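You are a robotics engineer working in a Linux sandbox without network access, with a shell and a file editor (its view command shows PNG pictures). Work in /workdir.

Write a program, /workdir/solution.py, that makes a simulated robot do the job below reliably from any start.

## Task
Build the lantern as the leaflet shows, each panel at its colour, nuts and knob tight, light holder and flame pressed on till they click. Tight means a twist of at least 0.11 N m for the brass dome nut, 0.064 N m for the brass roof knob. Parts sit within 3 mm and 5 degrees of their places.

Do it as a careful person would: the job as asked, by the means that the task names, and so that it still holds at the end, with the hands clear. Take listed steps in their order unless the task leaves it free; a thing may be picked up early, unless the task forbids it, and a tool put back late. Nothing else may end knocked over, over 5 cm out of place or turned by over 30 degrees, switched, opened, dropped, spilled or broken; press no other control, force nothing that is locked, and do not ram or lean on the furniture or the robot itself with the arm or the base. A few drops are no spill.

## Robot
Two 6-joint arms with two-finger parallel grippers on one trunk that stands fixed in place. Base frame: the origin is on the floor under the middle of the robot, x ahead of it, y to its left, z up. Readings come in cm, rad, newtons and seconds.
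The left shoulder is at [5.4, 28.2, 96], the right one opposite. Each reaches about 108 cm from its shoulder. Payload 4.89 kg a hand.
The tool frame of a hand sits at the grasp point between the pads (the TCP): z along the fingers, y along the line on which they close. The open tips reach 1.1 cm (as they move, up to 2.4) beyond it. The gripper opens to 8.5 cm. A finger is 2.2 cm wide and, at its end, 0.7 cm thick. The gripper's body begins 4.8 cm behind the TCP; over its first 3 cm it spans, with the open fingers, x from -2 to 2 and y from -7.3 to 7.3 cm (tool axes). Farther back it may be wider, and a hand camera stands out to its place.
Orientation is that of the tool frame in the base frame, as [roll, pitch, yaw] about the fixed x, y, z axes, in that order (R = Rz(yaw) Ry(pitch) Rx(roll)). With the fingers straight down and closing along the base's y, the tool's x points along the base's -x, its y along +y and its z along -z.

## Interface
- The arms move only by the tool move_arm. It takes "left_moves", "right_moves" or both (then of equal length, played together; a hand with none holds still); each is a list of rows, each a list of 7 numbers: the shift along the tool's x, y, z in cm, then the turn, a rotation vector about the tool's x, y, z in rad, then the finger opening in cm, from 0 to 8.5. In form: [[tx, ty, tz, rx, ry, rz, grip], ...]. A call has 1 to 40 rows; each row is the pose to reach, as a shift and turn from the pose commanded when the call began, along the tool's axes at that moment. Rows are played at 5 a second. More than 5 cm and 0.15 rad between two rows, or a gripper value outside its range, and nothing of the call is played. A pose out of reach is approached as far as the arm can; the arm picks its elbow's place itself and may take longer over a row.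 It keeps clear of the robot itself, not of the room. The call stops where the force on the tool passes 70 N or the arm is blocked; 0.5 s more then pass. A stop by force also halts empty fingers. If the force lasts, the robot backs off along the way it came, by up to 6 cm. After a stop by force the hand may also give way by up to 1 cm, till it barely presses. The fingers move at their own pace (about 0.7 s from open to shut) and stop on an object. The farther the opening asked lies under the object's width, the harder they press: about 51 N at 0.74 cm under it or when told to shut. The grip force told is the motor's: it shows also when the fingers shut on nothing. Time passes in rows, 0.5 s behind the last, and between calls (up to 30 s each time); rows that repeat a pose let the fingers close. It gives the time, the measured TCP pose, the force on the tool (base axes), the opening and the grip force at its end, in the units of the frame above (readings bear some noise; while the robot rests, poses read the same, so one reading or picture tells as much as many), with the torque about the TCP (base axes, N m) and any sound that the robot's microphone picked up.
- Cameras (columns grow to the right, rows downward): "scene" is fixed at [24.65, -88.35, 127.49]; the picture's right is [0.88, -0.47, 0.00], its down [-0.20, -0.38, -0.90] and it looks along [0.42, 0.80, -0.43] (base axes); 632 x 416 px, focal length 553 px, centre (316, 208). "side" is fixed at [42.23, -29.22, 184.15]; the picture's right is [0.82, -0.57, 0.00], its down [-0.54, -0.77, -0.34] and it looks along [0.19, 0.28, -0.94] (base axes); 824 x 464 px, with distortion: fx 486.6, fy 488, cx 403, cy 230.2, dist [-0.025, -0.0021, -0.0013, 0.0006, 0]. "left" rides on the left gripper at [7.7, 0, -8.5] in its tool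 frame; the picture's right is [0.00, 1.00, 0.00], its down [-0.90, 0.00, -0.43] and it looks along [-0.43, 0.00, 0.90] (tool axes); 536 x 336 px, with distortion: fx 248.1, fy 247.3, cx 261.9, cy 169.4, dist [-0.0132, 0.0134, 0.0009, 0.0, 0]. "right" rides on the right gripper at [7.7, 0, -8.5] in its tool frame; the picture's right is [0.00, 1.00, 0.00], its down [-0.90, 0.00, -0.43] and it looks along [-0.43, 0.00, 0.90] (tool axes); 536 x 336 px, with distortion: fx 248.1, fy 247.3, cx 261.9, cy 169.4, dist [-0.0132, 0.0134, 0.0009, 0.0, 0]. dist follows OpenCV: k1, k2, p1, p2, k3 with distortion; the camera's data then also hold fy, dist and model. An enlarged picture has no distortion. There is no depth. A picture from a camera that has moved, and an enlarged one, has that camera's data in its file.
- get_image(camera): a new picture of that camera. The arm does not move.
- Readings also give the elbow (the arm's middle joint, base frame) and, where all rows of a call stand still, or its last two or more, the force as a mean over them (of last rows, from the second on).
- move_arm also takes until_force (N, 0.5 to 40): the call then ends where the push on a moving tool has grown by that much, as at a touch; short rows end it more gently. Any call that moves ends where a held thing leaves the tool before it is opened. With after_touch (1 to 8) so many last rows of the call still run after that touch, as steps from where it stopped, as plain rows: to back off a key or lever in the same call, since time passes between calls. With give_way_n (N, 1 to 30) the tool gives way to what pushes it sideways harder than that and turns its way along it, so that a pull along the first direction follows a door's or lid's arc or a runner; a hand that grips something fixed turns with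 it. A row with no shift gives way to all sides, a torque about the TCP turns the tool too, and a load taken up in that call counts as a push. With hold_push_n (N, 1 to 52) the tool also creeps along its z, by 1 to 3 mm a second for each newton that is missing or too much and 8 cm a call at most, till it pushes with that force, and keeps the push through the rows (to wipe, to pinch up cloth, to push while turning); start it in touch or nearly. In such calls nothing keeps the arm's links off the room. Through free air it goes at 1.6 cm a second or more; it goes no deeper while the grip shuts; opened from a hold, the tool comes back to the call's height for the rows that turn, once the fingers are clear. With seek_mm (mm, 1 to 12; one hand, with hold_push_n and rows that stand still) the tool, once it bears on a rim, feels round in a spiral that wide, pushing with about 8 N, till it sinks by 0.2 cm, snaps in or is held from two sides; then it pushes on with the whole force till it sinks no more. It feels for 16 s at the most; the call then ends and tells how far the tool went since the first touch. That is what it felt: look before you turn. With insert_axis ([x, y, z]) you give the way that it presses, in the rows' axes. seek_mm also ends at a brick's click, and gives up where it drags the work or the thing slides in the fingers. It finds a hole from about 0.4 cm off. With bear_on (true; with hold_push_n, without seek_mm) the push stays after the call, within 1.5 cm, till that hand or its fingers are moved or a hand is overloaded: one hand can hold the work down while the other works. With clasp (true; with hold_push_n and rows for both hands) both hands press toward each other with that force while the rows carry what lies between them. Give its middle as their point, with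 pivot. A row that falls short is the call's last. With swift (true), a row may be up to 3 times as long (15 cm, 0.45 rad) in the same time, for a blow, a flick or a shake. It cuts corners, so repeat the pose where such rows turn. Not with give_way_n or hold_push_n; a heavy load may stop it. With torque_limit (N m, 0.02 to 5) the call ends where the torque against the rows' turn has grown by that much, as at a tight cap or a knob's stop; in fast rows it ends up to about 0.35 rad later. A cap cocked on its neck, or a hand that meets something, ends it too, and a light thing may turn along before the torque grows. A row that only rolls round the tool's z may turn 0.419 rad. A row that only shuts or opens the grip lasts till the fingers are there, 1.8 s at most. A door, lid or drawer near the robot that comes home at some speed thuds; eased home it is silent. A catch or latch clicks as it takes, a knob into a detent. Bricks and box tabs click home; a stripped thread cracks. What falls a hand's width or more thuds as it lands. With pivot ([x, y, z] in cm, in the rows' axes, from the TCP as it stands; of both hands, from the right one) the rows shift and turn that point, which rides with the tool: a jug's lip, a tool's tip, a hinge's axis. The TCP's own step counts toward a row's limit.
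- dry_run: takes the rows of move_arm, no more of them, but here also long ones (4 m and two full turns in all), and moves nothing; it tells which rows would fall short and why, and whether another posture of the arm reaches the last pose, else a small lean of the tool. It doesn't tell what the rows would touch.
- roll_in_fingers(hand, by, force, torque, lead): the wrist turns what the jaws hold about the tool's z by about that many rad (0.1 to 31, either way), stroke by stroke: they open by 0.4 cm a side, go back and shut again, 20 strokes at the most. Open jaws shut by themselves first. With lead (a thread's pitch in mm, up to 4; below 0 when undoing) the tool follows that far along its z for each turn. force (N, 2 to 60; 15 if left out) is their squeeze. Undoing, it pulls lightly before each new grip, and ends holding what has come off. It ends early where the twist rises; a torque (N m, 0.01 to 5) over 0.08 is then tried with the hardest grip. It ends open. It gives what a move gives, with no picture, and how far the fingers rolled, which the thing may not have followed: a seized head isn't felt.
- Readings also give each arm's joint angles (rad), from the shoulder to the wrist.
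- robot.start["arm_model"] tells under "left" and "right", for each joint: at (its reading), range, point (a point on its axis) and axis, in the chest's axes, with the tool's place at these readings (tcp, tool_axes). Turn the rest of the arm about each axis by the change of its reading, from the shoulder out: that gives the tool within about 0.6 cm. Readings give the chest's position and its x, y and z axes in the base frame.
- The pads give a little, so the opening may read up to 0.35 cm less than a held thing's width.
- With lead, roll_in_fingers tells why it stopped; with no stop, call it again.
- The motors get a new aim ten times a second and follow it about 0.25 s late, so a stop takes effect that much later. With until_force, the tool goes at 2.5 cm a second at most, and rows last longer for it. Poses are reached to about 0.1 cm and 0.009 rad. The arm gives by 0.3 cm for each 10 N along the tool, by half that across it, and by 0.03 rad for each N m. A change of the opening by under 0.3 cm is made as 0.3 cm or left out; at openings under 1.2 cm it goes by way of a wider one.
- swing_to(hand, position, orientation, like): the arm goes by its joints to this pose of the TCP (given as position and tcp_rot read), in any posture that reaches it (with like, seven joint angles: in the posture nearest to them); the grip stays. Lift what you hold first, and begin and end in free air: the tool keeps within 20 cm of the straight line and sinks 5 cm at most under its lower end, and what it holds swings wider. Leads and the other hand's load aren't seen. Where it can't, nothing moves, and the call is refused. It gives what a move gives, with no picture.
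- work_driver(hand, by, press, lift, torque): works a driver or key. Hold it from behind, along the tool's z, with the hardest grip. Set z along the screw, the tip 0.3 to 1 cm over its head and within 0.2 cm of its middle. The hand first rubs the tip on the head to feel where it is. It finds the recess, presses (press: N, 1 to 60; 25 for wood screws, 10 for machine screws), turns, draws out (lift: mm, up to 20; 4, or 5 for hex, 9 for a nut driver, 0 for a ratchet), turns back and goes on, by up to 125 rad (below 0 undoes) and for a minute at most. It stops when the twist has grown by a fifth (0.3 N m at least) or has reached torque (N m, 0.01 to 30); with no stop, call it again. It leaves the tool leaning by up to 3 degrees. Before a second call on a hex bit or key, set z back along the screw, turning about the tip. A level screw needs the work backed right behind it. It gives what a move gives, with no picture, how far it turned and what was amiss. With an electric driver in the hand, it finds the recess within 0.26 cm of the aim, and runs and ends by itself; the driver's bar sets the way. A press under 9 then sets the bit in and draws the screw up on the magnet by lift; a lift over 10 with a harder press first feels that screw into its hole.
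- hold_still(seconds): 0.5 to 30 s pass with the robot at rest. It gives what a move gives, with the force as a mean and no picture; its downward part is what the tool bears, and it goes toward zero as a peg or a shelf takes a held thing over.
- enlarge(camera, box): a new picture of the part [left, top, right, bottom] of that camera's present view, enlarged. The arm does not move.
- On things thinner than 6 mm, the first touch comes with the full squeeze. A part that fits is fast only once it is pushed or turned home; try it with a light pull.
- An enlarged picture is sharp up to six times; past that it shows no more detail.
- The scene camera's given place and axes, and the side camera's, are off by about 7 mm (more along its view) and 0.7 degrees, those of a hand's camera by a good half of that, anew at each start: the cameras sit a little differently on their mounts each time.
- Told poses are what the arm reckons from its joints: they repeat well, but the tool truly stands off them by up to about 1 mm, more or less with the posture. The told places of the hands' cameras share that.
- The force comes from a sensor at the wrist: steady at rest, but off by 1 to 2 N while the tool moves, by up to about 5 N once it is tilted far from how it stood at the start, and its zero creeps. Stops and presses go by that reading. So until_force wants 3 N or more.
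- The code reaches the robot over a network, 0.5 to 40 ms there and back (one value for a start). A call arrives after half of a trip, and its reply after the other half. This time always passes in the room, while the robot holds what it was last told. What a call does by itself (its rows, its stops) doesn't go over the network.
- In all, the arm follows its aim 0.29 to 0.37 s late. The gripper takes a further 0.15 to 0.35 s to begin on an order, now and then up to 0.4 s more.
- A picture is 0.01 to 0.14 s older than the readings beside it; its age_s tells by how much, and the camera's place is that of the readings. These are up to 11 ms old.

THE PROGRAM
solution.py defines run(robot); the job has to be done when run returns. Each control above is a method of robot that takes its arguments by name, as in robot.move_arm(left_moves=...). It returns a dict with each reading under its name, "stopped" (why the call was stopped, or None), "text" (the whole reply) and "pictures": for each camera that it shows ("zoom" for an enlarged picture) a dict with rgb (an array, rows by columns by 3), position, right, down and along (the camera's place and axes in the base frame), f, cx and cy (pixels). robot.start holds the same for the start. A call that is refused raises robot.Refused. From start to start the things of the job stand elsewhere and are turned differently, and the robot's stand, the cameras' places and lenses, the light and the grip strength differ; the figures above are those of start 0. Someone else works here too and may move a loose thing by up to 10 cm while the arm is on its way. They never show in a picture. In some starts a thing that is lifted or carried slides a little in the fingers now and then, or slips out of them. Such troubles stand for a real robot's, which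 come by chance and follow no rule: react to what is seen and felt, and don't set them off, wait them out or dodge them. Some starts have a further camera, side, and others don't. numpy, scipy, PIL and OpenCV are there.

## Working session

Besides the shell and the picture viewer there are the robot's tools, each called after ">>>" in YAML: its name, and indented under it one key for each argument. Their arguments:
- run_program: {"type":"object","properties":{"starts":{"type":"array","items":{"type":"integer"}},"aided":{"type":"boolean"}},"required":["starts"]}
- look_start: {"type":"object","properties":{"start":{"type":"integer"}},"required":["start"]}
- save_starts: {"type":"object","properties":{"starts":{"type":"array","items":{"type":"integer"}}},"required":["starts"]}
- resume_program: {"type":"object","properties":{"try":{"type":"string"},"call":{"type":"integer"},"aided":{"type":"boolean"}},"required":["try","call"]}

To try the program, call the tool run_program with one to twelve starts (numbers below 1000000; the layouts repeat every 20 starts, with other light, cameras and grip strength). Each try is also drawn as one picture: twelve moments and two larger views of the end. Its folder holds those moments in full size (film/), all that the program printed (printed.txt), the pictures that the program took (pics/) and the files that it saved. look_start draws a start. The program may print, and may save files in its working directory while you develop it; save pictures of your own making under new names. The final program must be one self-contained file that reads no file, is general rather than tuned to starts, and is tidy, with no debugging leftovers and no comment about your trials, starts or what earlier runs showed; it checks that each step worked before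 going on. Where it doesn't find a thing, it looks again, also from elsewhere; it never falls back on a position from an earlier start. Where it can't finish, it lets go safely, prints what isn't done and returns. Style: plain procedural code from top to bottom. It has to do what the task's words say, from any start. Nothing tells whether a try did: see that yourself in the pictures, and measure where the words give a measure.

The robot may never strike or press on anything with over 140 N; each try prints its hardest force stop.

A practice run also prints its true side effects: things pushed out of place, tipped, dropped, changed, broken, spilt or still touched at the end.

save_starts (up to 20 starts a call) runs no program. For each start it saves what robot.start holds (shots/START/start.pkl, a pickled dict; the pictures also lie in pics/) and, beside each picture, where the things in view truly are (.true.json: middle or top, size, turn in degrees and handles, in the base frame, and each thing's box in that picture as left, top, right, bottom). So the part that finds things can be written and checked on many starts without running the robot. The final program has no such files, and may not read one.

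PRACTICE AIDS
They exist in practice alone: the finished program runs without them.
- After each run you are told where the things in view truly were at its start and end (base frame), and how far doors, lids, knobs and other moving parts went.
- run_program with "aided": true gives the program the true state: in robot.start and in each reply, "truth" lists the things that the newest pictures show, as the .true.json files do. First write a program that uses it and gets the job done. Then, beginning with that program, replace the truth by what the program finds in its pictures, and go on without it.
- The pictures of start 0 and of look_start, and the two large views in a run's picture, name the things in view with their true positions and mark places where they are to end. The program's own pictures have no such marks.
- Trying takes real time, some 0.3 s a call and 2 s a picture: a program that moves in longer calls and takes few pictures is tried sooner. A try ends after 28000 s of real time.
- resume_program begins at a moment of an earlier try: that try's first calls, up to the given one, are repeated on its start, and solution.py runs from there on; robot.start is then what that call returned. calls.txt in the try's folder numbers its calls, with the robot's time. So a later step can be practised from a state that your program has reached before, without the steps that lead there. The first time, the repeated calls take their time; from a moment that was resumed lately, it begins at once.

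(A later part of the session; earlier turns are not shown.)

```bash
cd /workdir && cat src/handle.py
```

```text
# ---------------------------------------------------------------- getting about

BODY = [box(2.0, 7.3, (-10.0, -4.8)), box((-5.4, 0), 3.0, (-11.7, -8.0)), box((0, 9.5), 2.0, (-11.3, -8.0)),
        box(3.8, 3.8, (-16.0, -10.0)), box(5.0, 5.0, (-30.0, -16.0))]           # the hand behind its fingers, in tool axes
JOINT_RADIUS = 5.5
OUTWARD = {'left': vec(0, 1, 0), 'right': vec(0, -1, 0)}


def hand_boxes(width):
    """Corners of boxes, in tool axes, that cover the hand at this opening; the two pads come first."""
    y, tip = width / 2, tip_reach(width)
    finger = box(1.15, (y, y + 0.9), (tip - 3.9, tip)), box(1.8, (y, y + 3.0), (-4.8, tip - 3.6))
    return np.array([piece * (1, side, 1) for piece in finger for side in (1, -1)] + BODY)


def filled(pieces):
    """Points all through the boxes round these pieces."""
    grids = [np.meshgrid(*[np.linspace(low, high, int((high - low) / 1.3) + 2) for low, high in zip(piece.min(0), piece.max(0))])
             for piece in pieces]
    return np.concatenate([np.stack(grid, -1).reshape(-1, 3) for grid in grids])


def obstacles():
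    """Points on the leaflet, the lantern and the tall loose parts."""
    leaflet = [S['leaflet'] + (z / 2, y, z) for y in range(-22, 23, 2) for z in range(0, 28, 2)]
    return np.concatenate([leaflet, apply(S['base'], filled(RIM + RODS + S['built'])), *S['things'].values()])


def hand_gap(G, width, points):
    """How far a hand with its tool at G stays from these points."""
    boxes, q = hand_boxes(width), apply(inv(G), points)
    gaps = np.maximum(0, np.maximum(boxes.min(1)[:, None] - q, q - boxes.max(1)[:, None]))
    return float(np.sqrt((gaps ** 2).sum(2).min()))


def clearance(hand, G, width, points):
    """How far hand and wrist stay from these points and, the pads apart, from the table."""
    joints = posture(hand, G)[3]
    wrist = min(np.linalg.norm(points - joints[:, None], axis=2).min(), joints[:, 2].min() - TRAY) - JOINT_RADIUS
    return min(hand_gap(G, width, points), wrist, apply(G, hand_boxes(width)[2:])[..., 2].min() - TRAY)


def within_reach(hand, T):
    """T with the fingers tipped away from the shoulder as far as it takes to get there."""
    axis = np.cross(level(bearing(T[:3, 3] - S['shoulder', hand])), UP)
    tipped = [shifted(T, np.r_[0, 0, 0, a * axis]) for a in np.arange(0, 0.9, 0.05)]
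    return next((M for M in tipped if posture(hand, M)[0] > 0.6), tipped[-1])


def skyline():
    return TABLE + max(piece[:, 2].max() for piece in RODS + S['built'])


def safe_height(hand, T):
    """The TCP height at which the hand, turned like T, and its load pass over everything."""
    lowest_point = (np.r_[hand_boxes(0.0), hand_boxes(8.5)] @ T[2, :3]).min() - 1.3
    if S['held', hand]:
        kind, H = S['held', hand]
        lowest_point = min(lowest_point, lowest(kind, T @ H) - T[2, 3] - 3.0)
    return skyline() - lowest_point


def above(hand, T, height=0.0):
    return within_reach(hand, at_height(T, max(T[2, 3], height, safe_height(hand, T))))


def travel(hand, T, grip=None, alone=True):
    """Up, across and down to T. Unless the hands are to meet, the other one gets out of the way first."""
    if alone:
        park(OTHER[hand])
    start = S['aim', hand]
    height = max(safe_height(hand, M) for M in [start] + between(hand, start, T, 200, 0.3))
    if start[2, 3] < height - 0.2:
        go(hand, above(hand, start, height))
    top = above(hand, T, height)
    go(hand, top, grip=grip)
    if top[2, 3] > T[2, 3] + 0.01:
        go(hand, T)


def park(hand):
    """Takes a hand to its own side; with a load it stays over the table."""
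    place = S['leaflet'] - (22, 0, 0) + 34 * OUTWARD[hand] if S['held', hand] else vec(52, -5, 0) + 43 * OUTWARD[hand]
    home = at_height(down(place), 108)
    if norm(S['aim', hand] - home) > 0.5:
        travel(hand, home, alone=False)


def lower(hand, distance, limit=4.0, step=0.3, way=-UP):
    """Goes straight down, or along way, until something is felt. Returns how much of the distance is left."""
    goal = S['aim', hand][:3, 3] + distance * way
    for _ in range(int(np.ceil(distance / step / 40))):
        start = S['aim', hand]
        left = (goal - start[:3, 3]) @ way
        shifts = np.linspace(0, left, int(abs(left) / step) + 2)[1:41]
        if play(hand, [frame(d * way) @ start for d in shifts], until_force=limit)['stopped']:
            break
    return float((goal - tcp(hand)[:3, 3]) @ way)


def settle(hand, T, tolerance=0.04):
    """Works off what the hand, or the foot of its load, is left beside where the pose T would have it."""
    point = S['held', hand][1][:3, 3] if S['held', hand] else np.zeros(3)
    for _ in range(5):
        miss = (apply(T, point) - apply(tcp(hand), point)) * (1, 1, 0)
        if norm(miss) < tolerance:
            break
        there = frame(miss) @ S['aim', hand]
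        play(hand, [raised(there, 0.2), there])


def ease(hand):
    """Lifts the hand until it no longer presses."""
    for _ in range(4):
        if force(hand)[2] > 2.5:
            play(hand, [raised(S['aim', hand], 0.03 * force(hand)[2])] * 2)
    S['aim', hand] = frame(tcp(hand)[:3, 3], S['aim', hand][:3, :3])


def set_fingers(hand, width):
    S['grip', hand] = min(8.5, width)
    play(hand, [S['aim', hand]] * 3)


def let_go(hand, spare=1.2):
    if S['held', hand]:
        part_with(hand)
    set_fingers(hand, opening(hand) + spare)


# ---------------------------------------------------------------- looking for things

# Expected errors of a pose, and how far the edges are sought in each round when it is only roughly known.
FIRM, LOOSE, ASKEW = (0.3, 0.3, 0.15, 0.01, 0.01, 0.03), (0.6, 0.6, 0.5, 0.06, 0.06, 0.25), (0.6, 0.6, 0.6, 0.3, 0.3, 0.3)
COARSE = (0.8, 0.6, 0.4, 0.25, 0.15, 0.08, 0.05)
LOOK_ALIKES = ('flame', 'nut', 'knob')
# Where the hands look from: x and y from where the base stood, and the height.
LOOKOUTS = {'right': [(-8, -27, 104), (-17, -36, 106), (2, -32, 100), (-14, -6, 106), (-14, 20, 104), (-10, -52, 106)],
            'left': [(-13, 32, 110), (-20, 22, 110), (-4, 34, 104), (-18, 44, 108), (-12, 6, 106)]}
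SPACES = {'right': [(-14, -30, 106), (-10, -48, 106), (-14, 4, 106)], 'left': [(-12, 6, 106), (-16, 20, 108)]}


def lookout(hand, place):
    return within_reach(hand, down(S['leaflet'] * (1, 1, 0) - (14.5, 0, 0) + place))


def lookouts(kind):
    """Hands and tool poses from which to survey the table, beginning where this part is laid out."""
    if 'leaflet' not in S:
        return [('right', down(p)) for p in ((62, -14, 110), (72, -20, 104), (58, -30, 112), (62, 0, 108))]
    hands = ('left', 'right') if kind in ('post', *SIDES) else ('right', 'left')
    return [(hand, lookout(hand, place)) for hand in hands for place in LOOKOUTS[hand]]


def hand_for(p):
    """The hand that is to look closely at this place: the right one, unless the left gets there more easily."""
    slack = {hand: posture(hand, down(p + 8 * UP))[0] for hand in OTHER}
    return 'right' if slack['right'] > min(2.0, slack['left']) else 'left'


def alike(kind):
    return LOOK_ALIKES if kind in LOOK_ALIKES else (kind,)


def is_loose(kind, T):
    """False for parts of the lantern, drawings on the leaflet, places out of reach, and where nothing would bear a part."""
    if 'leaflet' not in S:
        return True
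    p = middle(kind, T)
    over, high = np.abs(apply(inv(S['base']), p)[:2]).max() < 7, lowest(kind, T) > TABLE + (2.5 if kind == 'frame' else 1.3)
    on_leaflet = p[0] > S['leaflet'][0] - 1.0 and abs(p[1] - S['leaflet'][1]) < 24
    built = any(norm(p - middle(other, S['base'] @ P)) < 1.8 for other, P in S['done'] if other in alike(kind))
    return (over == high or over and size_of(kind) > 5) and not (on_leaflet or built) and posture(hand_for(p), down(p))[0] > -12


def take_stock(view, kinds):
    """Notes where tall parts stand, as the hands have to keep clear of them."""
    for kind in kinds:
        found = detect(view, kind, STANDING[kind], on_level(view, view['centre'], GROUND), 24)
        for n, T in enumerate([T for score, T in found if score > (0.6 if kind == 'roof' else 0.45) and is_loose(kind, T)][:4 if kind == 'post' else 1]):
            S['things'][kind, n] = apply(T, filled([corners_of(kind)]))


def strike_off(kind, T):
    """Forgets where a part stood that is about to be taken; of a post, the pin that it stood on remains."""
    for (other, n), points in list(S['things'].items()):
        if other == kind and (kind != 'post' or norm(points.mean(0) - middle(kind, T)) < 2.5):
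            del S['things'][kind, n]
            if kind == 'post':
                S['things']['pin', n] = vec(*points.mean(0)[:2], TRAY) + box(0.4, 0.4, (0, 2))


def survey(hand, T):
    """A wide view from this pose."""
    travel(hand, T, grip=None if S['held', hand] else 8.5)
    view = look(hand)
    S.setdefault(('grey', hand), table_grey([view]))
    if hand == 'right' and ('roof', 0) in S['things']:
        take_stock(view, ['roof'])
    return view


def likely(view, kind, centre, radius, least):
    """The few poses round centre in which the view seems most to show the part. After trouble it may lie anyhow, also on the lantern."""
    fallen = (S['attempt'] > 0 or least < 0.4) and 'leaflet' in S
    rests = [T for group in (STANDING, LYING, FALLEN, PROPPED)[:4 if fallen else 2] for T in group.get(kind, [])]
    areas = [(vec(*centre[:2], GROUND), radius, 3)]
    if fallen and norm((S['base'][:3, 3] - centre)[:2]) < radius + 5:
        areas += [(apply(S['base'], z * UP), 4, 1) for z in (BASE_FLOOR, 4.2, FRAME_TOP)]
    found = []
    for place, reach, count in areas:
        hits = [(score - 0.1 * norm((middle(kind, T) - centre)[:2]) / radius, T)
                for score, T in detect(view, kind, rests, place, reach) if score > least and is_loose(kind, T)]
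        found += sorted(hits, key=lambda hit: -hit[0])[:count]
    return [T for _, T in sorted(found, key=lambda hit: -hit[0])]


def spot(kind, least):
    """Yields likely poses of a loose part: first near where it was last, then wherever a hand's camera can see."""
    if S['last'] is not None:
        last, p = S['last'], middle(kind, S['last'])
        hand = hand_for(p)
        for yaw in (0.0, 1.6, -1.6):
            T = above(hand, down(p, bearing(p - S['shoulder', hand]) + yaw), skyline() + 9)
            yield from likely(survey(hand, T), kind, p, 13, least)
        yield last
    for hand, T in lookouts(kind):
        view = survey(hand, T)
        yield from likely(view, kind, on_level(view, view['centre'], GROUND), 26, least)


def examine(kind, guess, half):
    """Measures a part, which is within half of the guess, from close by. Returns how sure that is, its pose and the views."""
    p = middle(kind, guess)
    hand, views, found = hand_for(p), [], [(0.0, kind, guess)]
    for yaw in (QUARTER, 0.0):
        travel(hand, above(hand, down(p, yaw)), grip=None if S['held', hand] else 8.5)
        views.append(look(hand, p, size_of(kind) + half))
    floor = vec(*p[:2], lowest(kind, guess))
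    for other in alike(kind):
        for rests, spread in ((STANDING, LOOSE), (LYING, ASKEW), (STANDING, ASKEW), (FALLEN, ASKEW), (PROPPED, ASKEW)):
            for _, T in match(views, other, rests[other], floor, half)[:1] if other in rests else ():
                share, T = measure(other, T, views, spread, COARSE)
                found.append(((share + agreement(other, T, views) + 0.1 * (spread is LOOSE)) * (share > 0.25), other, T))
    quality, other, T = max(found, key=lambda f: f[0])
    if kind == 'post':
        T = turned_over(kind, T) if T[2, 2] < 0 else T
        T = measure(kind, by_notches(T, views), views, LOOSE)[1] if T[2, 2] > 0.85 else T
    if norm(T[:3, 2] - UP) * min(size_of(kind), 7) < (0.5 if kind in SIDES else 0.25):
        T = frame(middle(kind, T) - middle(kind, flatten(T))) @ flatten(T)
    return quality * (other == kind), by_strip(kind, T, views) if kind in SIDES and T[2, 2] < 0.97 else T, views


def locate(kind):
    """Finds a loose part. Returns its pose and close views of it."""
    for least, enough in ((0.45, 0.9), (0.32, 0.75)):
        tried, best = [], (enough, None, None)
        for guess in spot(kind, least):
            if all(norm(middle(kind, guess) - p) > 1.0 for p in tried):
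                tried.append(middle(kind, guess))
                quality, T, views = examine(kind, guess, max(2.2, 0.6 * size_of(kind)))
                quality -= 0.1 * sum(norm(G[:3, 3] - middle(kind, T)) < size_of(kind) + 3 for G in S['failed'][1:])
                if quality > best[0] and is_loose(kind, T):
                    best = quality, T, views
                if best[0] > 1.1:
                    break
        if best[1] is not None:
            return best[1:]
    raise Trouble('the %s is not to be found' % kind)


def calibrate(hand, kind, floor=None):
    """Finds how the hand's camera really sits, from views all round of one part, which may stand at a known height. Returns its pose."""
    for guess in spot(kind, 0.4):
        target = middle(kind, guess)
        ahead = bearing(target - S['shoulder', hand])
        views = []
        for yaw, lean in ((1.5, 0), (1.2, 0.4), (0, 0.45), (-1.2, 0.4), (-1.5, 0), (0, 0)):
            T = down(target, ahead + yaw, lean)
            T[:3, 3] -= T[:3, 2] * (safe_height(hand, T) + 0.5 - target[2]) / np.cos(lean)
            travel(hand, within_reach(hand, T))
            views.append(look(hand, target, size_of(kind) + 0.5))
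        matches = match(views[-1:], kind, STANDING[kind], vec(*target[:2], guess[2, 3]), 2.0)
        start = at_height(matches[0][1] if matches else guess, floor or GROUND)
        x, share = fit(MODELS[kind], lambda x, view: inv(view['told'] @ shifted(np.eye(4), x)) @ shifted(start, np.r_[x[6:9], 0, 0, x[9]]),
                       [0.4] * 3 + [0.01] * 3 + [1.0, 1.0, 0.002 if floor else 0.4, 0.15], views, (1.4, 1.2, 1.0, 0.8, 0.6, 0.4, 0.25, 0.15, 0.1, 0.06))
        if share > 0.5:
            S['fix', hand] = shifted(np.eye(4), x)
            return shifted(start, np.r_[x[6:9], 0, 0, x[9]])
    raise Trouble('the %s is not to be found' % kind)


# ---------------------------------------------------------------- choosing a grip

# Where a standing part is gripped: its width there, and the height of the fingertips over its foot.
GRIPS = {'holder': (4.5, 0.3), 'light': (3.8, 1.0), 'flame': (1.28, 0.3), 'post': (2.2, 7.8), 'frame': (3.81, -0.2),
         'nut': (1.75, 0.3), 'roof': (2.36, 2.9), 'knob': (2.2, 0.6)}
# A part on its side: its width, how far from its foot it is gripped, and the tilt from which it rights itself when stood up.
SIDE_GRIPS = {'flame': (1.28, 0.8, 0.2), 'nut': (1.75, 1.1, 0.25), 'knob': (2.2, 1.7, 0.05), 'light': (3.8, 1.4, 0.5),
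              'post': (2.2, 9.5, 0.0), 'roof': (7.38, 0.9, 0.7)}
# A panel by its faces: the lean of the fingers in its plane, and how far aside and how high their tips are.
FACE_GRIPS = [(0, 0, 7.9), (0, 1.8, 9.0), (0, 0, 9.8), (1.05, 2.0, 5.5), (0.9, 2.0, 5.5), (1.2, 2.0, 5.5), (QUARTER, 2.0, 5.0),
< truncated lines 305-377 >
...e direction from which the fingers come: from above, unless they close aslant."""
    return UP if abs(G[2, 1]) < 0.05 else -G[:3, 2]


def choose_grip(kind, T, views, goals):
    """The grip that leaves most room and least work. Returns the hand, the part's pose, the tool's, the width and the opening."""
    floor, tall = lowest(kind, T), obstacles()
    rooms = [room(view, vec(*middle(kind, T)[:2], floor + 0.6), size_of(kind) + 4, (kind, T)) for view in views]
    options = [(cost + detour(hand, kind, inv(G) @ P, width, goals) + 0.05 * abs(posture(hand, G)[2]) + 0.5 * max(0, G[:3, 2] @ OUTWARD[hand])
                + sum(norm(G - other) < 1.0 for other in S['failed']), hand, P, G, width)
               for cost, P, G, width in ways_to_grip(kind, T) for hand in OTHER if G[2, 2] < 0.05 and reachable(hand, G, frame(3 * way_out(G)) @ G)]
    least, best = np.inf, None
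    for cost, hand, P, G, width in sorted(options, key=lambda option: option[0]):
        for spare in (1.4, 0.7) if cost < least else ():
            gap = min(8.5, width + spare)
            free = min(clearance(hand, frame(d * way_out(G)) @ G, gap, tall) for d in (0, 3, 7, 11))
            tips = apply(G, filled(hand_boxes(gap)[:2]))
            tips = tips[tips[:, 2] < floor + 1.8]
            bare = np.mean([np.clip(distance(tips).min(), -0.7, 0.7) for distance in rooms]) if len(tips) else 0.7
            total = cost + 0.4 * (1.4 - spare) + 0.7 - bare + 1.5 * max(0, 0.8 - free)
            if free > 0.05 and total < least:
                least, best = total, (hand, P, G, width, gap)
    if best is None:
        raise Trouble('the %s lies where no hand can take it' % kind)
    return best


# ---------------------------------------------------------------- taking, handing over and putting down

def close_on(hand, kind, T, G, width):
    """Shuts the fingers on the part at T. The hand is near G, and the pads draw the part in line with them."""
    set_fingers(hand, width - 0.14 if kind == 'light' else 8.2 if width == PANEL_WIDTH else 0.0)      # the tea light's shell is thin
    if abs(opening(hand) - width) > 0.27:
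        raise Trouble('the fingers did not close on the %s' % kind)
    miss, H, tips = inv(tcp(hand)) @ G, inv(G) @ T, frame(tip_reach(width) * UP)
    H = tips @ frame(R=rot(np.arcsin(H[1, 2]) * unit(np.cross((0, 1, 0), H[:3, 2])))) @ inv(tips) @ H
    S['held', hand] = kind, frame(miss[:3, 3] * (1, 0, 1), rot(rotvec(miss[:3, :3]) * (0, 1, 0))) @ H
    S['width', hand] = opening(hand)


def straddle(hand, kind, T):
    """Rubs the lower fingertip along the top toward a flat panel, which spreads the jaws, and lays the other one down beyond it.

    Returns the poses of the panel and the tool.
    """
    start = S['aim', hand]
    side = np.sign(start[2, 1])
    across, tilt = level(bearing(side * start[:3, 1])), np.arcsin(abs(start[2, 1]))
    tip = frame(apply(start, (0, -4.25 * side, tip_reach(8.5))))

    def slid(distance, turn):
        return frame(distance * across) @ shifted(tip, np.r_[0, 0, 0, turn * np.cross(UP, across)]) @ inv(tip) @ start

    go(hand, slid(0.8, 0), step=0.2)
    play(hand, [slid(0.8, 0)] * 8 + [slid(0.8 + 1.3 * t, tilt * np.clip(1.6 * t - 0.5, 0, 1)) for t in np.linspace(0, 1, 26)],
         hold_push_n=max(1.0, 6 + force(hand)[2]))
    G = tcp(hand)
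    return frame(((G[:3, 3] - middle(kind, T)) @ across) * across) @ T, G


def take(kind, T, views, goals):
    """Grips a part that was just measured, with whichever hand suits, and lifts it a little."""
    strike_off(kind, T)
    S['last'] = T
    hand, T, G, width, gap = choose_grip(kind, T, views, goals)
    S['failed'].append(G)
    out, pads = way_out(G), apply(G, np.concatenate(hand_boxes(gap)[:2]))
    rest = 0.8 + (apply(T, corners_of(kind)) @ out).max() - (pads @ out).min()
    travel(hand, frame(rest * out) @ G, grip=gap)
    sight = [look(hand, apply(G, (0, 0, 2)), min(size_of(kind), 5) + 1)]
    share, now = measure(kind, T, sight, FIRM)
    if share < 0.25 or norm(now[:3, 3] - T[:3, 3]) > 0.5:
        raise Trouble('the %s is no longer where it was seen' % kind)
    now = measure(kind, now, views + sight * 2, FIRM, (0.2, 0.15, 0.08, 0.05))[1]
    deeper = 0.45 if pads[:, 2].min() < lowest(kind, T) + 0.15 and kind != 'frame' else 0.0      # then the tips feel for the top
    T, G = (frame(middle(kind, now) - middle(kind, T)) @ M for M in (T, G))
    settle(hand, frame(rest * out) @ G, 0.06)
    short = lower(hand, (S['aim', hand] - G)[:3, 3] @ out + deeper, 3.0, 0.2 if deeper else 0.35, -out)
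    if short > deeper + max(0.0, lowest(kind, T) - pads[:, 2].min()) + min(0.15 + 0.15 * len(S['failed']), 0.7):
        raise Trouble('something is in the way of the fingers at the %s' % kind)
    if deeper or short > 0.15:
        go(hand, raised(S['aim', hand], 0.1))
    if width == PANEL_WIDTH:
        T, G = straddle(hand, kind, T)
    close_on(hand, kind, T, G, width)
    if lower(hand, 3.0, 4.0 if kind in LOOK_ALIKES else 25.0, 0.5, UP) > 1.5:
        let_go(hand)
        raise Trouble('the %s is stuck' % kind)
    S['failed'].pop()


def check_hold(hand, least=0.3):
    """Measures how the load sits in the fingers now; it may have slid down or tipped in them. Of a panel, only the edge would show."""
    kind, H = S['held', hand]
    if opening(hand) < S['width', hand] - 0.25:
        raise Trouble('the %s slipped out of the fingers' % part_with(hand))
    if kind in SIDES:
        return H
    view = look(hand, middle(kind, tcp(hand) @ H), size_of(kind) + 1.0, past_load=False)
    pivot = frame((0, 0, 1.5), rot([0, np.arctan2(-tcp(hand)[2, 0], -tcp(hand)[2, 2]), 0]))      # its z is the way that things slide

    def refit(slide, tip, spread, reaches, bonus):
        def sits(x):
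            return pivot @ shifted(frame(slide * UP, rot([0, tip, 0])), x) @ inv(pivot) @ H

        x, share = fit(MODELS[kind], lambda x, view: inv(eye(view)) @ view['tool'] @ sits(x), spread, [view], reaches)
        return share + bonus, share, sits(x)

    slides = np.arange(0, min(3.0, size_of(kind)), 0.7)
    tries = [refit(0, 0, (0.005, 0.04, 0.04, 0.005, 0.012, 0.02), COARSE[3:], 0.12)]
    if tries[0][1] < 0.75:
        tries += [refit(slide, 0, (0.005, 0.04, 0.5, 0.005, 0.012, 0.02), COARSE[1:], 0) for slide in slides]
    if max(share for _, share, _ in tries) < 0.4:
        tries += [refit(slide, tip, (0.05, 0.04, 0.5, 0.005, 0.15, 0.02), COARSE[1:], -0.1) for slide in slides[::2] for tip in (0, 0.15, -0.15)]
    _, share, now = max(tries, key=lambda t: t[0])
    if share < least:
        raise Trouble('the %s does not sit in the fingers as it should' % kind)
    S['held', hand] = kind, now if share > 0.3 else H
    return S['held', hand][1]


def bring(hand, T, least=0.3):
    """Carries the load to 2.5 over the pose T, looking how it sits. Returns the tool pose that would put it at T."""
    travel(hand, above(hand, T @ inv(S['held', hand][1])))
    travel(hand, raised(T @ inv(check_hold(hand, least)), 2.5))
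    G = T @ inv(check_hold(hand, least))
    go(hand, raised(G, 2.5))
    return G


def ways_to_set_down(kind, H):
    """Costs and orientations of the tool that stand the load up, or else lay it down with its head to the robot."""
    angle = np.arctan2(H[0, 2], -H[2, 2])
    upright, flat = (np.clip(a, -MOST_LEAN, MOST_LEAN) for a in (-angle, np.copysign(QUARTER, angle) - angle))
    leans = [(0.0, -angle)] * int(abs(angle) < MOST_LEAN or kind == 'post') + [(4.0, flat)]
    if kind in SIDE_GRIPS and MOST_LEAN < abs(angle) < MOST_LEAN + SIDE_GRIPS[kind][2] + 0.12:
        leans.append((0.3, upright))
    turns = [(cost, down((0, 0, 0), yaw, lean)) for cost, lean in leans for yaw in np.arange(-np.pi, np.pi, np.pi / 10)]
    return [(cost + (G @ H)[0, 2] * (cost > 1) + 0.1 * abs(bearing(-G[:3, 0])), G) for cost, G in turns]


def free_place(hand):
    """A pose in which the load rests on a bare piece of top that the right hand can get at."""
    (kind, H), tall, best = S['held', hand], obstacles(), (np.inf, None)
    for place in SPACES[hand]:
        centre = vec(*lookout(hand, place)[:2, 3], TRAY)
        distance = room(survey(hand, lookout(hand, place)), centre, 30)
        spots = ground(centre, 16, 1.0, TRAY).reshape(-1, 3)
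        spots = spots[(spots[:, 0] > S['leaflet'][0] - 30.5) & (distance(spots) > 1.0)]
        options = []
        for cost, G in ways_to_set_down(kind, H) if len(spots) else ():
            G = frame(-vec(*middle(kind, G @ H)[:2], lowest(kind, G @ H))) @ G
            load, body = apply(G @ H, filled([corners_of(kind)])), apply(G, filled(hand_boxes(opening(hand) + 1.2)))
            bare = np.min([distance(spots + (*xy, 0)) - margin for points, margin in ((load, 3.5), (body[body[:, 2] < 3.5], 0.8))
                           for xy in np.unique(np.round(points[:, :2]), axis=0)], 0)
            options += [(cost + 1.5 * max(0, -b) - 0.2 * min(b, 2) + 0.02 * norm(p - centre), frame(p) @ G, p) for p, b in zip(spots, bare)]
        for cost, G, p in sorted(options, key=lambda option: option[0]):
            if cost > best[0]:
                break
            if reachable(hand, G, raised(G, 10), spare=1.0) and reachable('right', down(p + 11 * UP), spare=2.5) and \
                    np.linalg.norm((tall - p)[:, :2], axis=1).min() > 5 and clearance(hand, raised(G, 1), opening(hand) + 1.2, tall) > 1.0:
                best = cost, G @ H
        if best[0] < 1.0:
            break
    if best[1] is None:
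        raise Trouble('there is no free place to put the %s' % kind)
    return best[1]


def set_down(hand):
    """Puts the load on a free place, upright if the grip allows."""
    kind = S['held', hand][0]
    check_hold(hand, 0)
    bring(hand, free_place(hand), 0)
    lower(hand, 5.0, 3.0, 0.25)
    let_go(hand)
    go(hand, raised(S['aim', hand] @ frame((0, 0, -5.0 if kind == 'post' else -3.5)), 0.5))


def meeting(giver, goals):
    """Where the other hand can take over a panel. Returns the panel's pose, the grip on it and tool poses to see its faces from."""
    (kind, H), taker, tall = S['held', giver], OTHER[giver], obstacles()
    giving = apply(inv(H), filled(hand_boxes(opening(giver) + 0.5)))
    grips = sorted(((cost + detour(taker, kind, inv(G), 0.3, goals) + sum(norm(G - other) < 1.0 for other in S['failed']), G)
                    for cost, G in face_grips() if hand_gap(G, 2.4, giving) > 0.3), key=lambda grip: grip[0])
    swings = [np.zeros(3)] + [a * level(b) for a in (0.3, 0.6, 0.9) for b in np.arange(8) * np.pi / 4]
    places = [(0.03 * back + 0.04 * up, vec(S['leaflet'][0] - back, S['base'][1, 3] + 14.5, skyline() + up)) for back in (19, 23, 27) for up in (2, 5, 9)]
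    options = []
    for cost, grip in grips[:4]:
        for swing in swings:
            for yaw in np.arange(12) * np.pi / 6:
                P = frame(R=rot(swing)) @ down((0, 0, 0), yaw) @ inv(grip)
                gives, takes = (P @ inv(H))[:3, 2], (P @ grip)[:3, 2]
                strain = 1.5 * norm(swing) + 2 * max(0, gives[2] + 0.4) + (gives - takes) @ OUTWARD[giver] - 0.3 * gives[0]
                options += [(cost + strain + extra, frame(p - middle(kind, P)) @ P, grip) for extra, p in places]
    for _, P, grip in sorted(options, key=lambda option: option[0]):
        own, G = [P @ inv(H) @ frame((0, 0, -d)) for d in (0, 10)], P @ grip
        if not (reachable(giver, *own, spare=1.0) and reachable(taker, G, G @ frame((0, 0, -7)), spare=1.0)):
            continue
        other = apply(P, giving)
        sights = [V for V in (G @ frame((0, 0, -7), rz(a)) for a in (QUARTER, -QUARTER))
                  if V[:3, 0] @ own[0][:3, 2] > -0.5 and reachable(taker, V) and abs(posture(taker, V)[2] - posture(taker, G)[2]) < 2
                  and clearance(taker, V, 2.4, other) > 1.5]
        if sights and min(clearance(giver, M, opening(giver), tall) for M in own) > 2 and min(clearance(taker, M, 2.4, tall) for M in [G] + sights) > 2:
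            return P, grip, sights
    raise Trouble('the hands cannot meet to pass the %s panel' % kind)


def hand_over(giver, goals):
    """Passes a panel to the other hand."""
    kind, H, taker = S['held', giver][0], check_hold(giver), OTHER[giver]
    T, grip, sights = meeting(giver, goals)
    near = T @ grip @ frame((0, 0, -7))
    aside = frame(22 * OUTWARD[taker]) @ near
    S['failed'].append(grip)
    travel(giver, T @ inv(H))
    travel(taker, aside, grip=2.4, alone=False)
    T, views = tcp(giver) @ check_hold(giver), []
    try:
        go(taker, near)
        for V in sights + [near]:
            go(taker, V)
            views.append(look(taker, middle(kind, T), 7.5))
            views[-1]['fingers'] += [apply(inv(eye(views[-1])) @ tcp(giver), piece) for piece in finger_shapes(opening(giver))]
        pads = frame(apply(tcp(giver), (0, 0, 1.5)), tcp(giver)[:3, :3])
        for tips in ((0,), (0.2, -0.2, 0.4, -0.4)):
            guesses = [raised(pads @ frame(R=rot([0, tip, 0])) @ inv(pads) @ T, -slide) for tip in tips for slide in (0, 1, 2, 3)]
            share, P = max((measure(kind, guess, views, ASKEW, COARSE) for guess in guesses), key=lambda m: m[0])
            if share > 0.6:
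                break
        if share < 0.35:
            raise Trouble('the %s panel is not in the %s hand as it should be' % (kind, giver))
        S['held', giver] = kind, inv(tcp(giver)) @ P
        if hand_gap(P @ grip, 2.4, apply(tcp(giver), filled(hand_boxes(opening(giver))))) < 0.1:
            raise Trouble('the %s panel has slid in the fingers' % kind)
        go(taker, P @ grip @ frame((0, 0, -5.5)))
        if lower(taker, 5.5, way=(P @ grip)[:3, 2]) > 1.0:
            raise Trouble('something is in the way of the fingers at the %s panel' % kind)
        close_on(taker, kind, P, P @ grip, 0.3)
        S['failed'].pop()
        let_go(giver, 2.0)
        if S['width', giver] > 8:       # the jaws open no wider, so the panel is drawn out of them lengthwise
            lower(taker, 8.0, 30.0, 0.5, P[:3, 2] * np.sign(grip[2, 3] - PANEL_HEIGHT / 2))
    finally:
        if S['held', taker]:
            go(giver, S['aim', giver] @ frame((0, 0, -10)))
            park(giver)
        else:
            set_fingers(taker, 2.4)
            go(taker, near, aside)


def carrier():
    return next((hand for hand in OTHER if S['held', hand]), None)


def fetch(kind, goals):
    """Gets a part into the right hand so that it can be brought to one of the goals. Now and then, after trouble, it is gripped anew."""
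    anew = S['attempt'] % 3 == 0 and carrier()
    for _ in range(8):
        hand = carrier()
        if not hand:
            take(kind, *locate(kind), goals)
        elif is_ready(hand, S['held', hand][1], goals) and not anew:
            return
        elif kind in SIDES:
            hand_over(hand, goals)
        else:
            set_down(hand)
        anew = False
    raise Trouble('the %s does not come to sit right in the hand' % kind)
```

```bash
cd /workdir && sed -n 225,305p src/handle.py
```

```text
        for yaw in (0.0, 1.6, -1.6):
            T = above(hand, down(p, bearing(p - S['shoulder', hand]) + yaw), skyline() + 9)
            yield from likely(survey(hand, T), kind, p, 13, least)
        yield last
    for hand, T in lookouts(kind):
        view = survey(hand, T)
        yield from likely(view, kind, on_level(view, view['centre'], GROUND), 26, least)


def examine(kind, guess, half):
    """Measures a part, which is within half of the guess, from close by. Returns how sure that is, its pose and the views."""
    p = middle(kind, guess)
    hand, views, found = hand_for(p), [], [(0.0, kind, guess)]
    for yaw in (QUARTER, 0.0):
        travel(hand, above(hand, down(p, yaw)), grip=None if S['held', hand] else 8.5)
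        views.append(look(hand, p, size_of(kind) + half))
    floor = vec(*p[:2], lowest(kind, guess))
    for other in alike(kind):
        for rests, spread in ((STANDING, LOOSE), (LYING, ASKEW), (STANDING, ASKEW), (FALLEN, ASKEW), (PROPPED, ASKEW)):
            for _, T in match(views, other, rests[other], floor, half)[:1] if other in rests else ():
                share, T = measure(other, T, views, spread, COARSE)
                found.append(((share + agreement(other, T, views) + 0.1 * (spread is LOOSE)) * (share > 0.25), other, T))
    quality, other, T = max(found, key=lambda f: f[0])
    if kind == 'post':
        T = turned_over(kind, T) if T[2, 2] < 0 else T
        T = measure(kind, by_notches(T, views), views, LOOSE)[1] if T[2, 2] > 0.85 else T
    if norm(T[:3, 2] - UP) * min(size_of(kind), 7) < (0.5 if kind in SIDES else 0.25):
        T = frame(middle(kind, T) - middle(kind, flatten(T))) @ flatten(T)
    return quality * (other == kind), by_strip(kind, T, views) if kind in SIDES and T[2, 2] < 0.97 else T, views


def locate(kind):
    """Finds a loose part. Returns its pose and close views of it."""
    for least, enough in ((0.45, 0.9), (0.32, 0.75)):
        tried, best = [], (enough, None, None)
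        for guess in spot(kind, least):
            if all(norm(middle(kind, guess) - p) > 1.0 for p in tried):
                tried.append(middle(kind, guess))
                quality, T, views = examine(kind, guess, max(2.2, 0.6 * size_of(kind)))
                quality -= 0.1 * sum(norm(G[:3, 3] - middle(kind, T)) < size_of(kind) + 3 for G in S['failed'][1:])
                if quality > best[0] and is_loose(kind, T):
                    best = quality, T, views
                if best[0] > 1.1:
                    break
        if best[1] is not None:
            return best[1:]
    raise Trouble('the %s is not to be found' % kind)


def calibrate(hand, kind, floor=None):
    """Finds how the hand's camera really sits, from views all round of one part, which may stand at a known height. Returns its pose."""
    for guess in spot(kind, 0.4):
        target = middle(kind, guess)
        ahead = bearing(target - S['shoulder', hand])
        views = []
        for yaw, lean in ((1.5, 0), (1.2, 0.4), (0, 0.45), (-1.2, 0.4), (-1.5, 0), (0, 0)):
            T = down(target, ahead + yaw, lean)
            T[:3, 3] -= T[:3, 2] * (safe_height(hand, T) + 0.5 - target[2]) / np.cos(lean)
            travel(hand, within_reach(hand, T))
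            views.append(look(hand, target, size_of(kind) + 0.5))
        matches = match(views[-1:], kind, STANDING[kind], vec(*target[:2], guess[2, 3]), 2.0)
        start = at_height(matches[0][1] if matches else guess, floor or GROUND)
        x, share = fit(MODELS[kind], lambda x, view: inv(view['told'] @ shifted(np.eye(4), x)) @ shifted(start, np.r_[x[6:9], 0, 0, x[9]]),
                       [0.4] * 3 + [0.01] * 3 + [1.0, 1.0, 0.002 if floor else 0.4, 0.15], views, (1.4, 1.2, 1.0, 0.8, 0.6, 0.4, 0.25, 0.15, 0.1, 0.06))
        if share > 0.5:
            S['fix', hand] = shifted(np.eye(4), x)
            return shifted(start, np.r_[x[6:9], 0, 0, x[9]])
    raise Trouble('the %s is not to be found' % kind)


# ---------------------------------------------------------------- choosing a grip

# Where a standing part is gripped: its width there, and the height of the fingertips over its foot.
GRIPS = {'holder': (4.5, 0.3), 'light': (3.8, 1.0), 'flame': (1.28, 0.3), 'post': (2.2, 7.8), 'frame': (3.81, -0.2),
         'nut': (1.75, 0.3), 'roof': (2.36, 2.9), 'knob': (2.2, 0.6)}
# A part on its side: its width, how far from its foot it is gripped, and the tilt from which it rights itself when stood up.
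SIDE_GRIPS = {'flame': (1.28, 0.8, 0.2), 'nut': (1.75, 1.1, 0.25), 'knob': (2.2, 1.7, 0.05), 'light': (3.8, 1.4, 0.5),
              'post': (2.2, 9.5, 0.0), 'roof': (7.38, 0.9, 0.7)}
# A panel by its faces: the lean of the fingers in its plane, and how far aside and how high their tips are.
FACE_GRIPS = [(0, 0, 7.9), (0, 1.8, 9.0), (0, 0, 9.8), (1.05, 2.0, 5.5), (0.9, 2.0, 5.5), (1.2, 2.0, 5.5), (QUARTER, 2.0, 5.0),
              (2.1, 2.0, 4.5), (2.6, 1.5, 3.6), (np.pi, 0, 4.0), (np.pi, 0, 2.2), (0.6, 1.5, 8.0)]
```

```bash
cd /workdir && cat src/steps.py
```

```text
# ---------------------------------------------------------------- the lantern

def on_base(z, xy=(0, 0, 0), yaw=0.0):
    return S['base'] @ frame(xy + z * UP, rz(yaw))


def post_place(a, z=BASE_FLOOR):
    """Pose of the post that is turned by a on the base, so that its grooves face its neighbours."""
    return on_base(z, rz(a) @ (-5, 5, 0), a)


def all_round(T, turns):
    return [T @ M for M in standing(turns)]


def record(kind, T):
    S['done'].append((kind, inv(S['base']) @ T))
    S['built'] += [apply(inv(S['base']) @ T, piece) for piece in pieces_of(kind)]


def sight(wanted):
    """Measures things on the lantern, given as (kind, expected pose), from opposite sides. Gives None for what is not there."""
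    targets = [(apply(T, POST_HEIGHT * UP), 2.2) if kind == 'post' else (middle(kind, T), size_of(kind) + 0.8) for kind, T in wanted]
    over = np.mean([point for point, _ in targets], 0)
    ahead = bearing(over - S['shoulder', 'right'])
    views = []
    for yaw in sorted((ahead + 1.4, ahead - 1.7), key=lambda a: abs(wrap(a - bearing(-S['aim', 'right'][:3, 0])))):
        travel('right', above('right', raised(down(over, yaw), 6)), grip=None if S['held', 'right'] else 8.5)
        views.append([look('right', point, radius) for point, radius in targets])
    found = []
    for (kind, T), pair in zip(wanted, zip(*views)):
        share, T = measure(kind, T, list(pair), FIRM if kind != 'post' else (0.3, 0.3, 0.15, 0.004, 0.004, 0.08))
        found.append(None if share < 0.27 else by_notches(T, pair) if kind == 'post' else T)
    return found


def refined(*wanted):
    """The poses of things on the lantern: as they are seen, or else as they are expected."""
    return [T if P is None else P for (_, T), P in zip(wanted, sight(wanted))]


def rod_tops(corners):
    return [T[:3, 3] for T in refined(*[('rod', on_base(ROD_TOP, c)) for c in corners])]


def landmark():
    """The part that shows best where the lantern stands, and its height."""
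    return ('top', POST_TOP) if any(kind == 'frame' for kind, _ in S['done']) else ('base', 0.0)


def find_lantern():
    """Measures anew where the lantern stands. Returns how far it has moved."""
    (kind, z), before = landmark(), S['base']
    T, = sight([(kind, on_base(z))])
    if T is None:
        quality, T, _ = examine(kind, on_base(z), 11)
        T, = refined((kind, T if quality > 0.75 else on_base(z)))
    yaw = bearing(before[:3, 0])
    S['base'] = frame(vec(*T[:2, 3], before[2, 3]), rz(yaw + wrap(bearing(T[:3, 0]) - yaw, QUARTER)))
    return max(norm(apply(S['base'], c) - apply(before, c)) for c in CORNERS)


def seems_unmoved():
    kind, z = landmark()
    share, T = measure(kind, on_base(z), [look('right', on_base(z)[:3, 3], 10)], FIRM)
    return share > 0.27 and norm((T - on_base(z))[:2, 3]) < 0.3


def was_left_at(T):
    """Whether the part in question last left the fingers about over T."""
    return S['last'] is not None and not carrier() and norm((S['last'] - T)[:2, 3]) < 4


def is_there(kind, T, leeway=0.33):
    """Looks whether the part that last left the fingers sits at T."""
    P = sight([(kind, T)])[0] if was_left_at(T) else None
    if P is None:
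        return False
    miss = middle(kind, P) - middle(kind, T)
    square = kind not in ('post', 'frame', 'roof') or abs(wrap(bearing(P[:3, 0]) - bearing(T[:3, 0]))) < 0.3
    return square and norm(miss[:2]) < 0.45 and abs(miss[2]) < leeway and P[2, 2] > 0.997


def handiest(poses, width):
    """Of these tool poses, the one that leaves the right hand and its wrist the most room."""
    tall = obstacles()
    poses = [G for G in poses if reachable('right', G)]
    if not poses:
        raise Trouble('the hand cannot get to the place on the lantern')
    return min(poses, key=lambda G: abs(posture('right', G)[2]) - 0.3 * posture('right', G)[0] - 3 * min(clearance('right', G, width, tall), 2.5))


def hover(goals):
    """Brings the load to whichever of these poses, just over its seat, suits the hand best. Returns the tool's pose."""
    kind, H = S['held', 'right'][0], check_hold('right')
    G = handiest([T @ inv(H) for T in goals], opening('right') + 1.2)
    travel('right', above('right', G))
    if kind != 'frame' and not seems_unmoved() and find_lantern() > 0.3:
        raise Trouble('the lantern has been moved')
    G = bring('right', G @ H)
    short = lower('right', 2.5)
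    return raised(G, short + 0.4) if short > 0.2 else G


def enter(G, depth, push=3.0):
    """Lowers the load from G by depth. Where it lands on a rim, it pecks at places further and further round."""
    kind, H = S['held', 'right']
    spread, twist = (0.5 if kind in SIDES else 1, 1, 1), 0.015 * (kind in ('frame', 'roof', *SIDES))
    for k in range(25):
        there = G @ H @ frame(0.06 * k ** 0.5 * level(2.4 * k) * spread, rz(twist * wrap(k, 3))) @ inv(H)
        go('right', at_height(S['aim', 'right'], G[2, 3]), there)
        settle('right', there)
        if lower('right', S['aim', 'right'][2, 3] - G[2, 3] + depth, push, 0.12) < 0.2:
            return
    raise Trouble('the %s does not go in' % kind)


def seat(T, inward=0.0):
    """Lowers the load until it rests, which should be at the height of T. If it stops short, it is wiggled."""
    kind, H = S['held', 'right']

    def left():
        return (tcp('right') @ H)[2, 3] - T[2, 3]

    if left() > 2.0:
        lower('right', left() - 1.5, 8.0, 0.45)
    towards = inward * unit((S['base'][:3, 3] - tcp('right')[:3, 3]) * (1, 1, 0) + 1e-9)
    for twist in (0.0, 0.04, -0.08, 0.04):
        play('right', [shifted(S['aim', 'right'], np.r_[towards + 0.1 * UP, 0, 0, twist * (kind == 'post')])] * 2)
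        lower('right', left() + 0.6, 5.0, 0.15)
        if left() < 0.25:
            break
    if left() > 1.0 + 0.25 * np.ptp(corners_of(kind)[:, 2]):
        raise Trouble('the %s does not go down to its place' % kind)


def leave(kind, T):
    let_go('right')
    if not is_there(kind, T):
        raise Trouble('the %s does not sit at its place' % kind)


def press(T, width, pushes, turns=4):
    """Presses on the point T with the fingertips, harder and harder, till it clicks. Returns how far above T they end."""
    G = handiest([P @ tips_at((0, 0, 0), 0, 0, width) for P in all_round(T, turns)], width)
    travel('right', raised(G, 4.0), grip=width)
    settle('right', raised(G, 4.0))
    touched = lower('right', S['aim', 'right'][2, 3] - G[2, 3] + 0.6, 5.0, 0.2) > 0.2
    for push in pushes:
        if touched and tcp('right')[2, 3] - G[2, 3] > -1.4 and not S['clicked']:
            yielding = frame(0.015 * force('right') * (1, 1, 0)) @ S['aim', 'right']
            play('right', [yielding] * 10, hold_push_n=push)
    high = tcp('right')[2, 3] - G[2, 3]
    ease('right')
    if width:
        set_fingers('right', 1.6)       # lest they hold what has come between them
    go('right', raised(S['aim', 'right'], 2.0))
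    return high


def click_home(kind, T, top, width):
    if not S['clicked']:
        press(raised(T, top), width, (12, 22, 32, 42, 50))
    if not (S['clicked'] and is_there(kind, T)):
        raise Trouble('the %s does not click home' % kind)
    record(kind, T)


def put_holder():
    if not (S['clicked'] or is_there('holder', on_base(BASE_FLOOR + 0.1))):
        find_lantern()
        goals = all_round(on_base(2.8), 24)
        fetch('holder', goals)
        enter(hover(goals), 0.75, 10.0)
        lower('right', 0.8, 4.0, 0.15)
        let_go('right')
    click_home('holder', on_base(BASE_FLOOR), 0.5, 1.3)


def draw_near():
    """Slides the lantern, by the holder, as far as it takes for the right hand to reach over all four rods."""
    tops = [down(on_base(ROD_TOP + 13.5, c)[:3, 3]) for c in CORNERS]
    way = next((d for d in np.arange(0, 9, 0.5) if all(posture('right', frame((-d, 0, 0)) @ T)[0] > 0.7 for T in tops)), 9)
    if way > 0.5:
        width, height = GRIPS['holder']
        G = handiest([on_base(BASE_FLOOR) @ tips_at(height * UP, a, 0, width) for a in SIDES.values()], width + 1.2)
        travel('right', raised(G, 2.0), grip=width + 1.2)
        if lower('right', 2.0) > 0.3:
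            raise Trouble('something is in the way of the fingers at the holder')
        set_fingers('right', 0.0)
        go('right', frame((-way, 0, 0)) @ S['aim', 'right'], step=0.4)
        S['base'] = frame((-way, 0, 0)) @ S['base']
        set_fingers('right', width + 1.2)
        find_lantern()


def put_light():
    if not is_there('light', on_base(2.3)):
        goals = all_round(raised(flatten(*refined(('holder', on_base(BASE_FLOOR)))), 1.8), 24)
        fetch('light', goals)
        enter(hover(goals), 0.95)
        lower('right', 0.9, 4.0, 0.15)
        leave('light', on_base(2.3))
    record('light', on_base(2.3))


def put_flame():
    T = flatten(*refined(('light', on_base(2.3))))
    if not (S['clicked'] or is_there('flame', on_base(4.85))):
        goals = all_round(raised(T, 3.45), 24)
        fetch('flame', goals)
        enter(hover(goals), 0.85, 10.0)
        lower('right', 0.7, 4.0, 0.15)
        let_go('right')
    click_home('flame', frame(vec(*T[:2, 3], on_base(4.68)[2, 3]), S['base'][:3, :3]), 2.05, 0.7)


def put_post(a):
    if not is_there('post', post_place(a)):
        goals = [frame(rod_tops([rz(a) @ (-5, 5, 0)])[0] + 0.4 * UP, post_place(a)[:3, :3])]
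        fetch('post', goals)
        enter(hover(goals), 1.2)
        seat(post_place(a), 0.05)
        leave('post', post_place(a))
    record('post', post_place(a))


def put_panel(colour):
    a = SIDES[colour]
    place = on_base(BASE_FLOOR, 5 * level(a), a)
    if not was_left_at(place):
        posts = refined(('post', post_place(a - QUARTER)), ('post', post_place(a + np.pi)))
        ends = apply(posts[0], (0.85, 0, POST_HEIGHT)), apply(posts[1], (0, -0.85, POST_HEIGHT))
        goals = all_round(frame((ends[0] + ends[1]) / 2 + 0.4 * UP, rz(bearing(ends[0] - ends[1]) - QUARTER)), 2)
        fetch(colour, goals)
        enter(hover(goals), 1.2)
        seat(place)
        let_go('right')
    elif not is_there(colour, place, 0.6):
        S['last'] = frame(4.5 * level(bearing(place[:3, 0]))) @ place
        raise Trouble('the %s panel is not in its grooves' % colour)
    if abs(press(raised(place, PANEL_HEIGHT), 0.0, (10,), 2)) > 0.33:
        S['last'] = frame(4.5 * level(bearing(place[:3, 0]))) @ place
        raise Trouble('the %s panel does not sit at its place' % colour)
    record(colour, place)


def square_posts():
    """Turns back any post that the panels have twisted, holding it by the strip of its top that is outside them."""
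    for _ in range(3):
        find_lantern()
        posts = zip(SIDES.values(), refined(*[('post', post_place(a)) for a in SIDES.values()]))
        twisted = [(a, T) for a, T in posts if abs(wrap(bearing(T[:3, 0]) - bearing(post_place(a)[:3, 0]), QUARTER)) > 0.045]
        if not twisted:
            return
        for a, T in twisted:
            square = frame(T[:3, 3], post_place(a)[:3, :3])
            G = handiest([square @ tips_at((*xy, POST_HEIGHT - 1.0), yaw + b, 0, 2.2)
                          for xy, yaw in (((0, 1.55), QUARTER), ((-1.55, 0), 0)) for b in (0, np.pi)], 3.0)
            travel('right', raised(G, 3.5), grip=3.0)
            settle('right', raised(G, 3.5))
            if lower('right', 3.5) < 0.3:
                set_fingers('right', 2.0)
                set_fingers('right', 3.0)


def put_frame():
    if not is_there('frame', on_base(POST_TOP)):
        tops = np.array(rod_tops(CORNERS))
        arms = (tops - tops.mean(0)) @ (1, 1j, 0) / (np.array(CORNERS) @ (1, 1j, 0))
        goals = all_round(frame(tops.mean(0) + 0.4 * UP, rz(np.angle(arms.mean()))), 4)
        fetch('frame', goals)
        enter(hover(goals), 1.2)
        seat(on_base(POST_TOP))
        leave('frame', on_base(POST_TOP))
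    record('frame', on_base(POST_TOP))


def screw_on(kind, T, top, torque):
    """Sets a nut or knob on the thread that ends at top, and turns it down to T until it is tight."""
    width, height = GRIPS[kind]
    seated = frame(vec(*top[:2], T[2, 3])) @ tips_at((height + 0.05) * UP, 0, 0, width)
    if is_there(kind, raised(T, 0.25), 0.5):
        G = handiest([shifted(seated, (0, 0, 0.25, 0, 0, a)) for a in np.arange(12) * np.pi / 6], width + 1.2)
        travel('right', raised(G, 2.5), grip=width + 1.2)
        lower('right', 2.5)
    else:
        goals = all_round(frame(top + 0.4 * UP), 12)
        fetch(kind, goals)
        settle('right', hover(goals))
        lower('right', 1.6, 3.0, 0.1)
        part_with('right')
    for _ in range(7):
        before = tcp('right')
        reply = note(S['robot'].roll_in_fingers(hand='right', by=13, force=15, torque=torque, lead=0.8))
        S['aim', 'right'], S['grip', 'right'] = tcp('right'), opening('right')
        if reply['stopped']:
            break
        lower('right', tcp('right')[2, 3] - max(before[2, 3] - 0.16, seated[2, 3]), 3.0, 0.1)
        settle('right', before)
    if 'torque asked for' not in (reply['stopped'] or '') or not is_there(kind, T):
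        raise Trouble('the %s does not go tight' % kind)
    record(kind, T)


def put_nut(corner):
    screw_on('nut', on_base(FRAME_TOP, corner), rod_tops([corner])[0], 0.16)


def put_roof():
    if not is_there('roof', on_base(ROOF_FOOT)):
        goals = all_round(raised(flatten(*refined(('frame', on_base(POST_TOP)))), 1.4), 4)
        fetch('roof', goals)
        enter(hover(goals), 0.95)
        seat(on_base(ROOF_FOOT))
        leave('roof', on_base(ROOF_FOOT))
    record('roof', on_base(ROOF_FOOT))


def put_knob():
    screw_on('knob', on_base(ROOF_FOOT + 3.96), refined(('roof', on_base(ROOF_FOOT)))[0][:3, 3] + 4.85 * UP, 0.1)


# ---------------------------------------------------------------- the job

def back_off():
    """Opens empty fingers and lifts the hands. If both are empty, the lantern is measured anew, as it may have been pushed."""
    for hand in ('right', 'left'):
        if not S['held', hand] and S['grip', hand] < opening(hand) + 0.1:
            let_go(hand)
        go(hand, above(hand, S['aim', hand]))
    if 'leaflet' in S and not carrier():
        find_lantern()


def persist(step, *arguments):
    """Does a step. When it goes wrong, the hands back off and it begins again from where things now are."""
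    S.update(last=None, failed=[], clicked=False)
    troubles = []
    while len(troubles) < 12 and sum('not to be found' in trouble for trouble in troubles) < 2:
        S['attempt'] = len(troubles)
        try:
            if troubles:
                back_off()
            return step(*arguments)
        except (Trouble, S['robot'].Refused) as trouble:
            troubles.append(str(trouble))
    raise Trouble(troubles[-1])


def get_bearings():
    S['base'] = calibrate('right', 'base')
    S['leaflet'] = S['base'][:3, 3] + (14.5, 0, 0)
    take_stock(survey(*lookouts('roof')[0]), ['roof'])
    calibrate('left', 'post', S['base'][2, 3] + TRAY - TABLE)
    take_stock(survey(*lookouts('post')[0]), ['post', *SIDES])


def stand_clear():
    """Puts down whatever a hand still holds, and takes both hands away from the lantern."""
    if carrier() and S['width', carrier()] > 8:
        hand_over(carrier(), [])
    if carrier():
        set_down(carrier())
    park('left')
    park('right')


JOB = [('finding the base', get_bearings), ('light holder', put_holder), ('drawing the base near', draw_near),
       ('tea light', put_light), ('flame', put_flame),
       *[('post', put_post, a) for a in (-QUARTER, np.pi, 0.0, QUARTER)],
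       *[(colour + ' panel', put_panel, colour) for colour in ('green', 'pink', 'yellow', 'blue')],
       ('squaring the posts', square_posts), ('top frame', put_frame),
       *[('nut', put_nut, CORNERS[k]) for k in (0, 3, 1, 2)], ('roof', put_roof), ('knob', put_knob)]


def run(robot):
    begin(robot)
    for number, (_, step, *arguments) in enumerate(JOB):
        try:
            persist(step, *arguments)
        except Trouble as trouble:
            print('Stopped: %s. Not done: %s.' % (trouble, ', '.join(name for name, *_ in JOB[number:])))
            break
    else:
        print('The lantern is built.')
    try:
        persist(stand_clear)
    except Trouble as trouble:
        print('The hands could not be taken away: %s.' % trouble)
```

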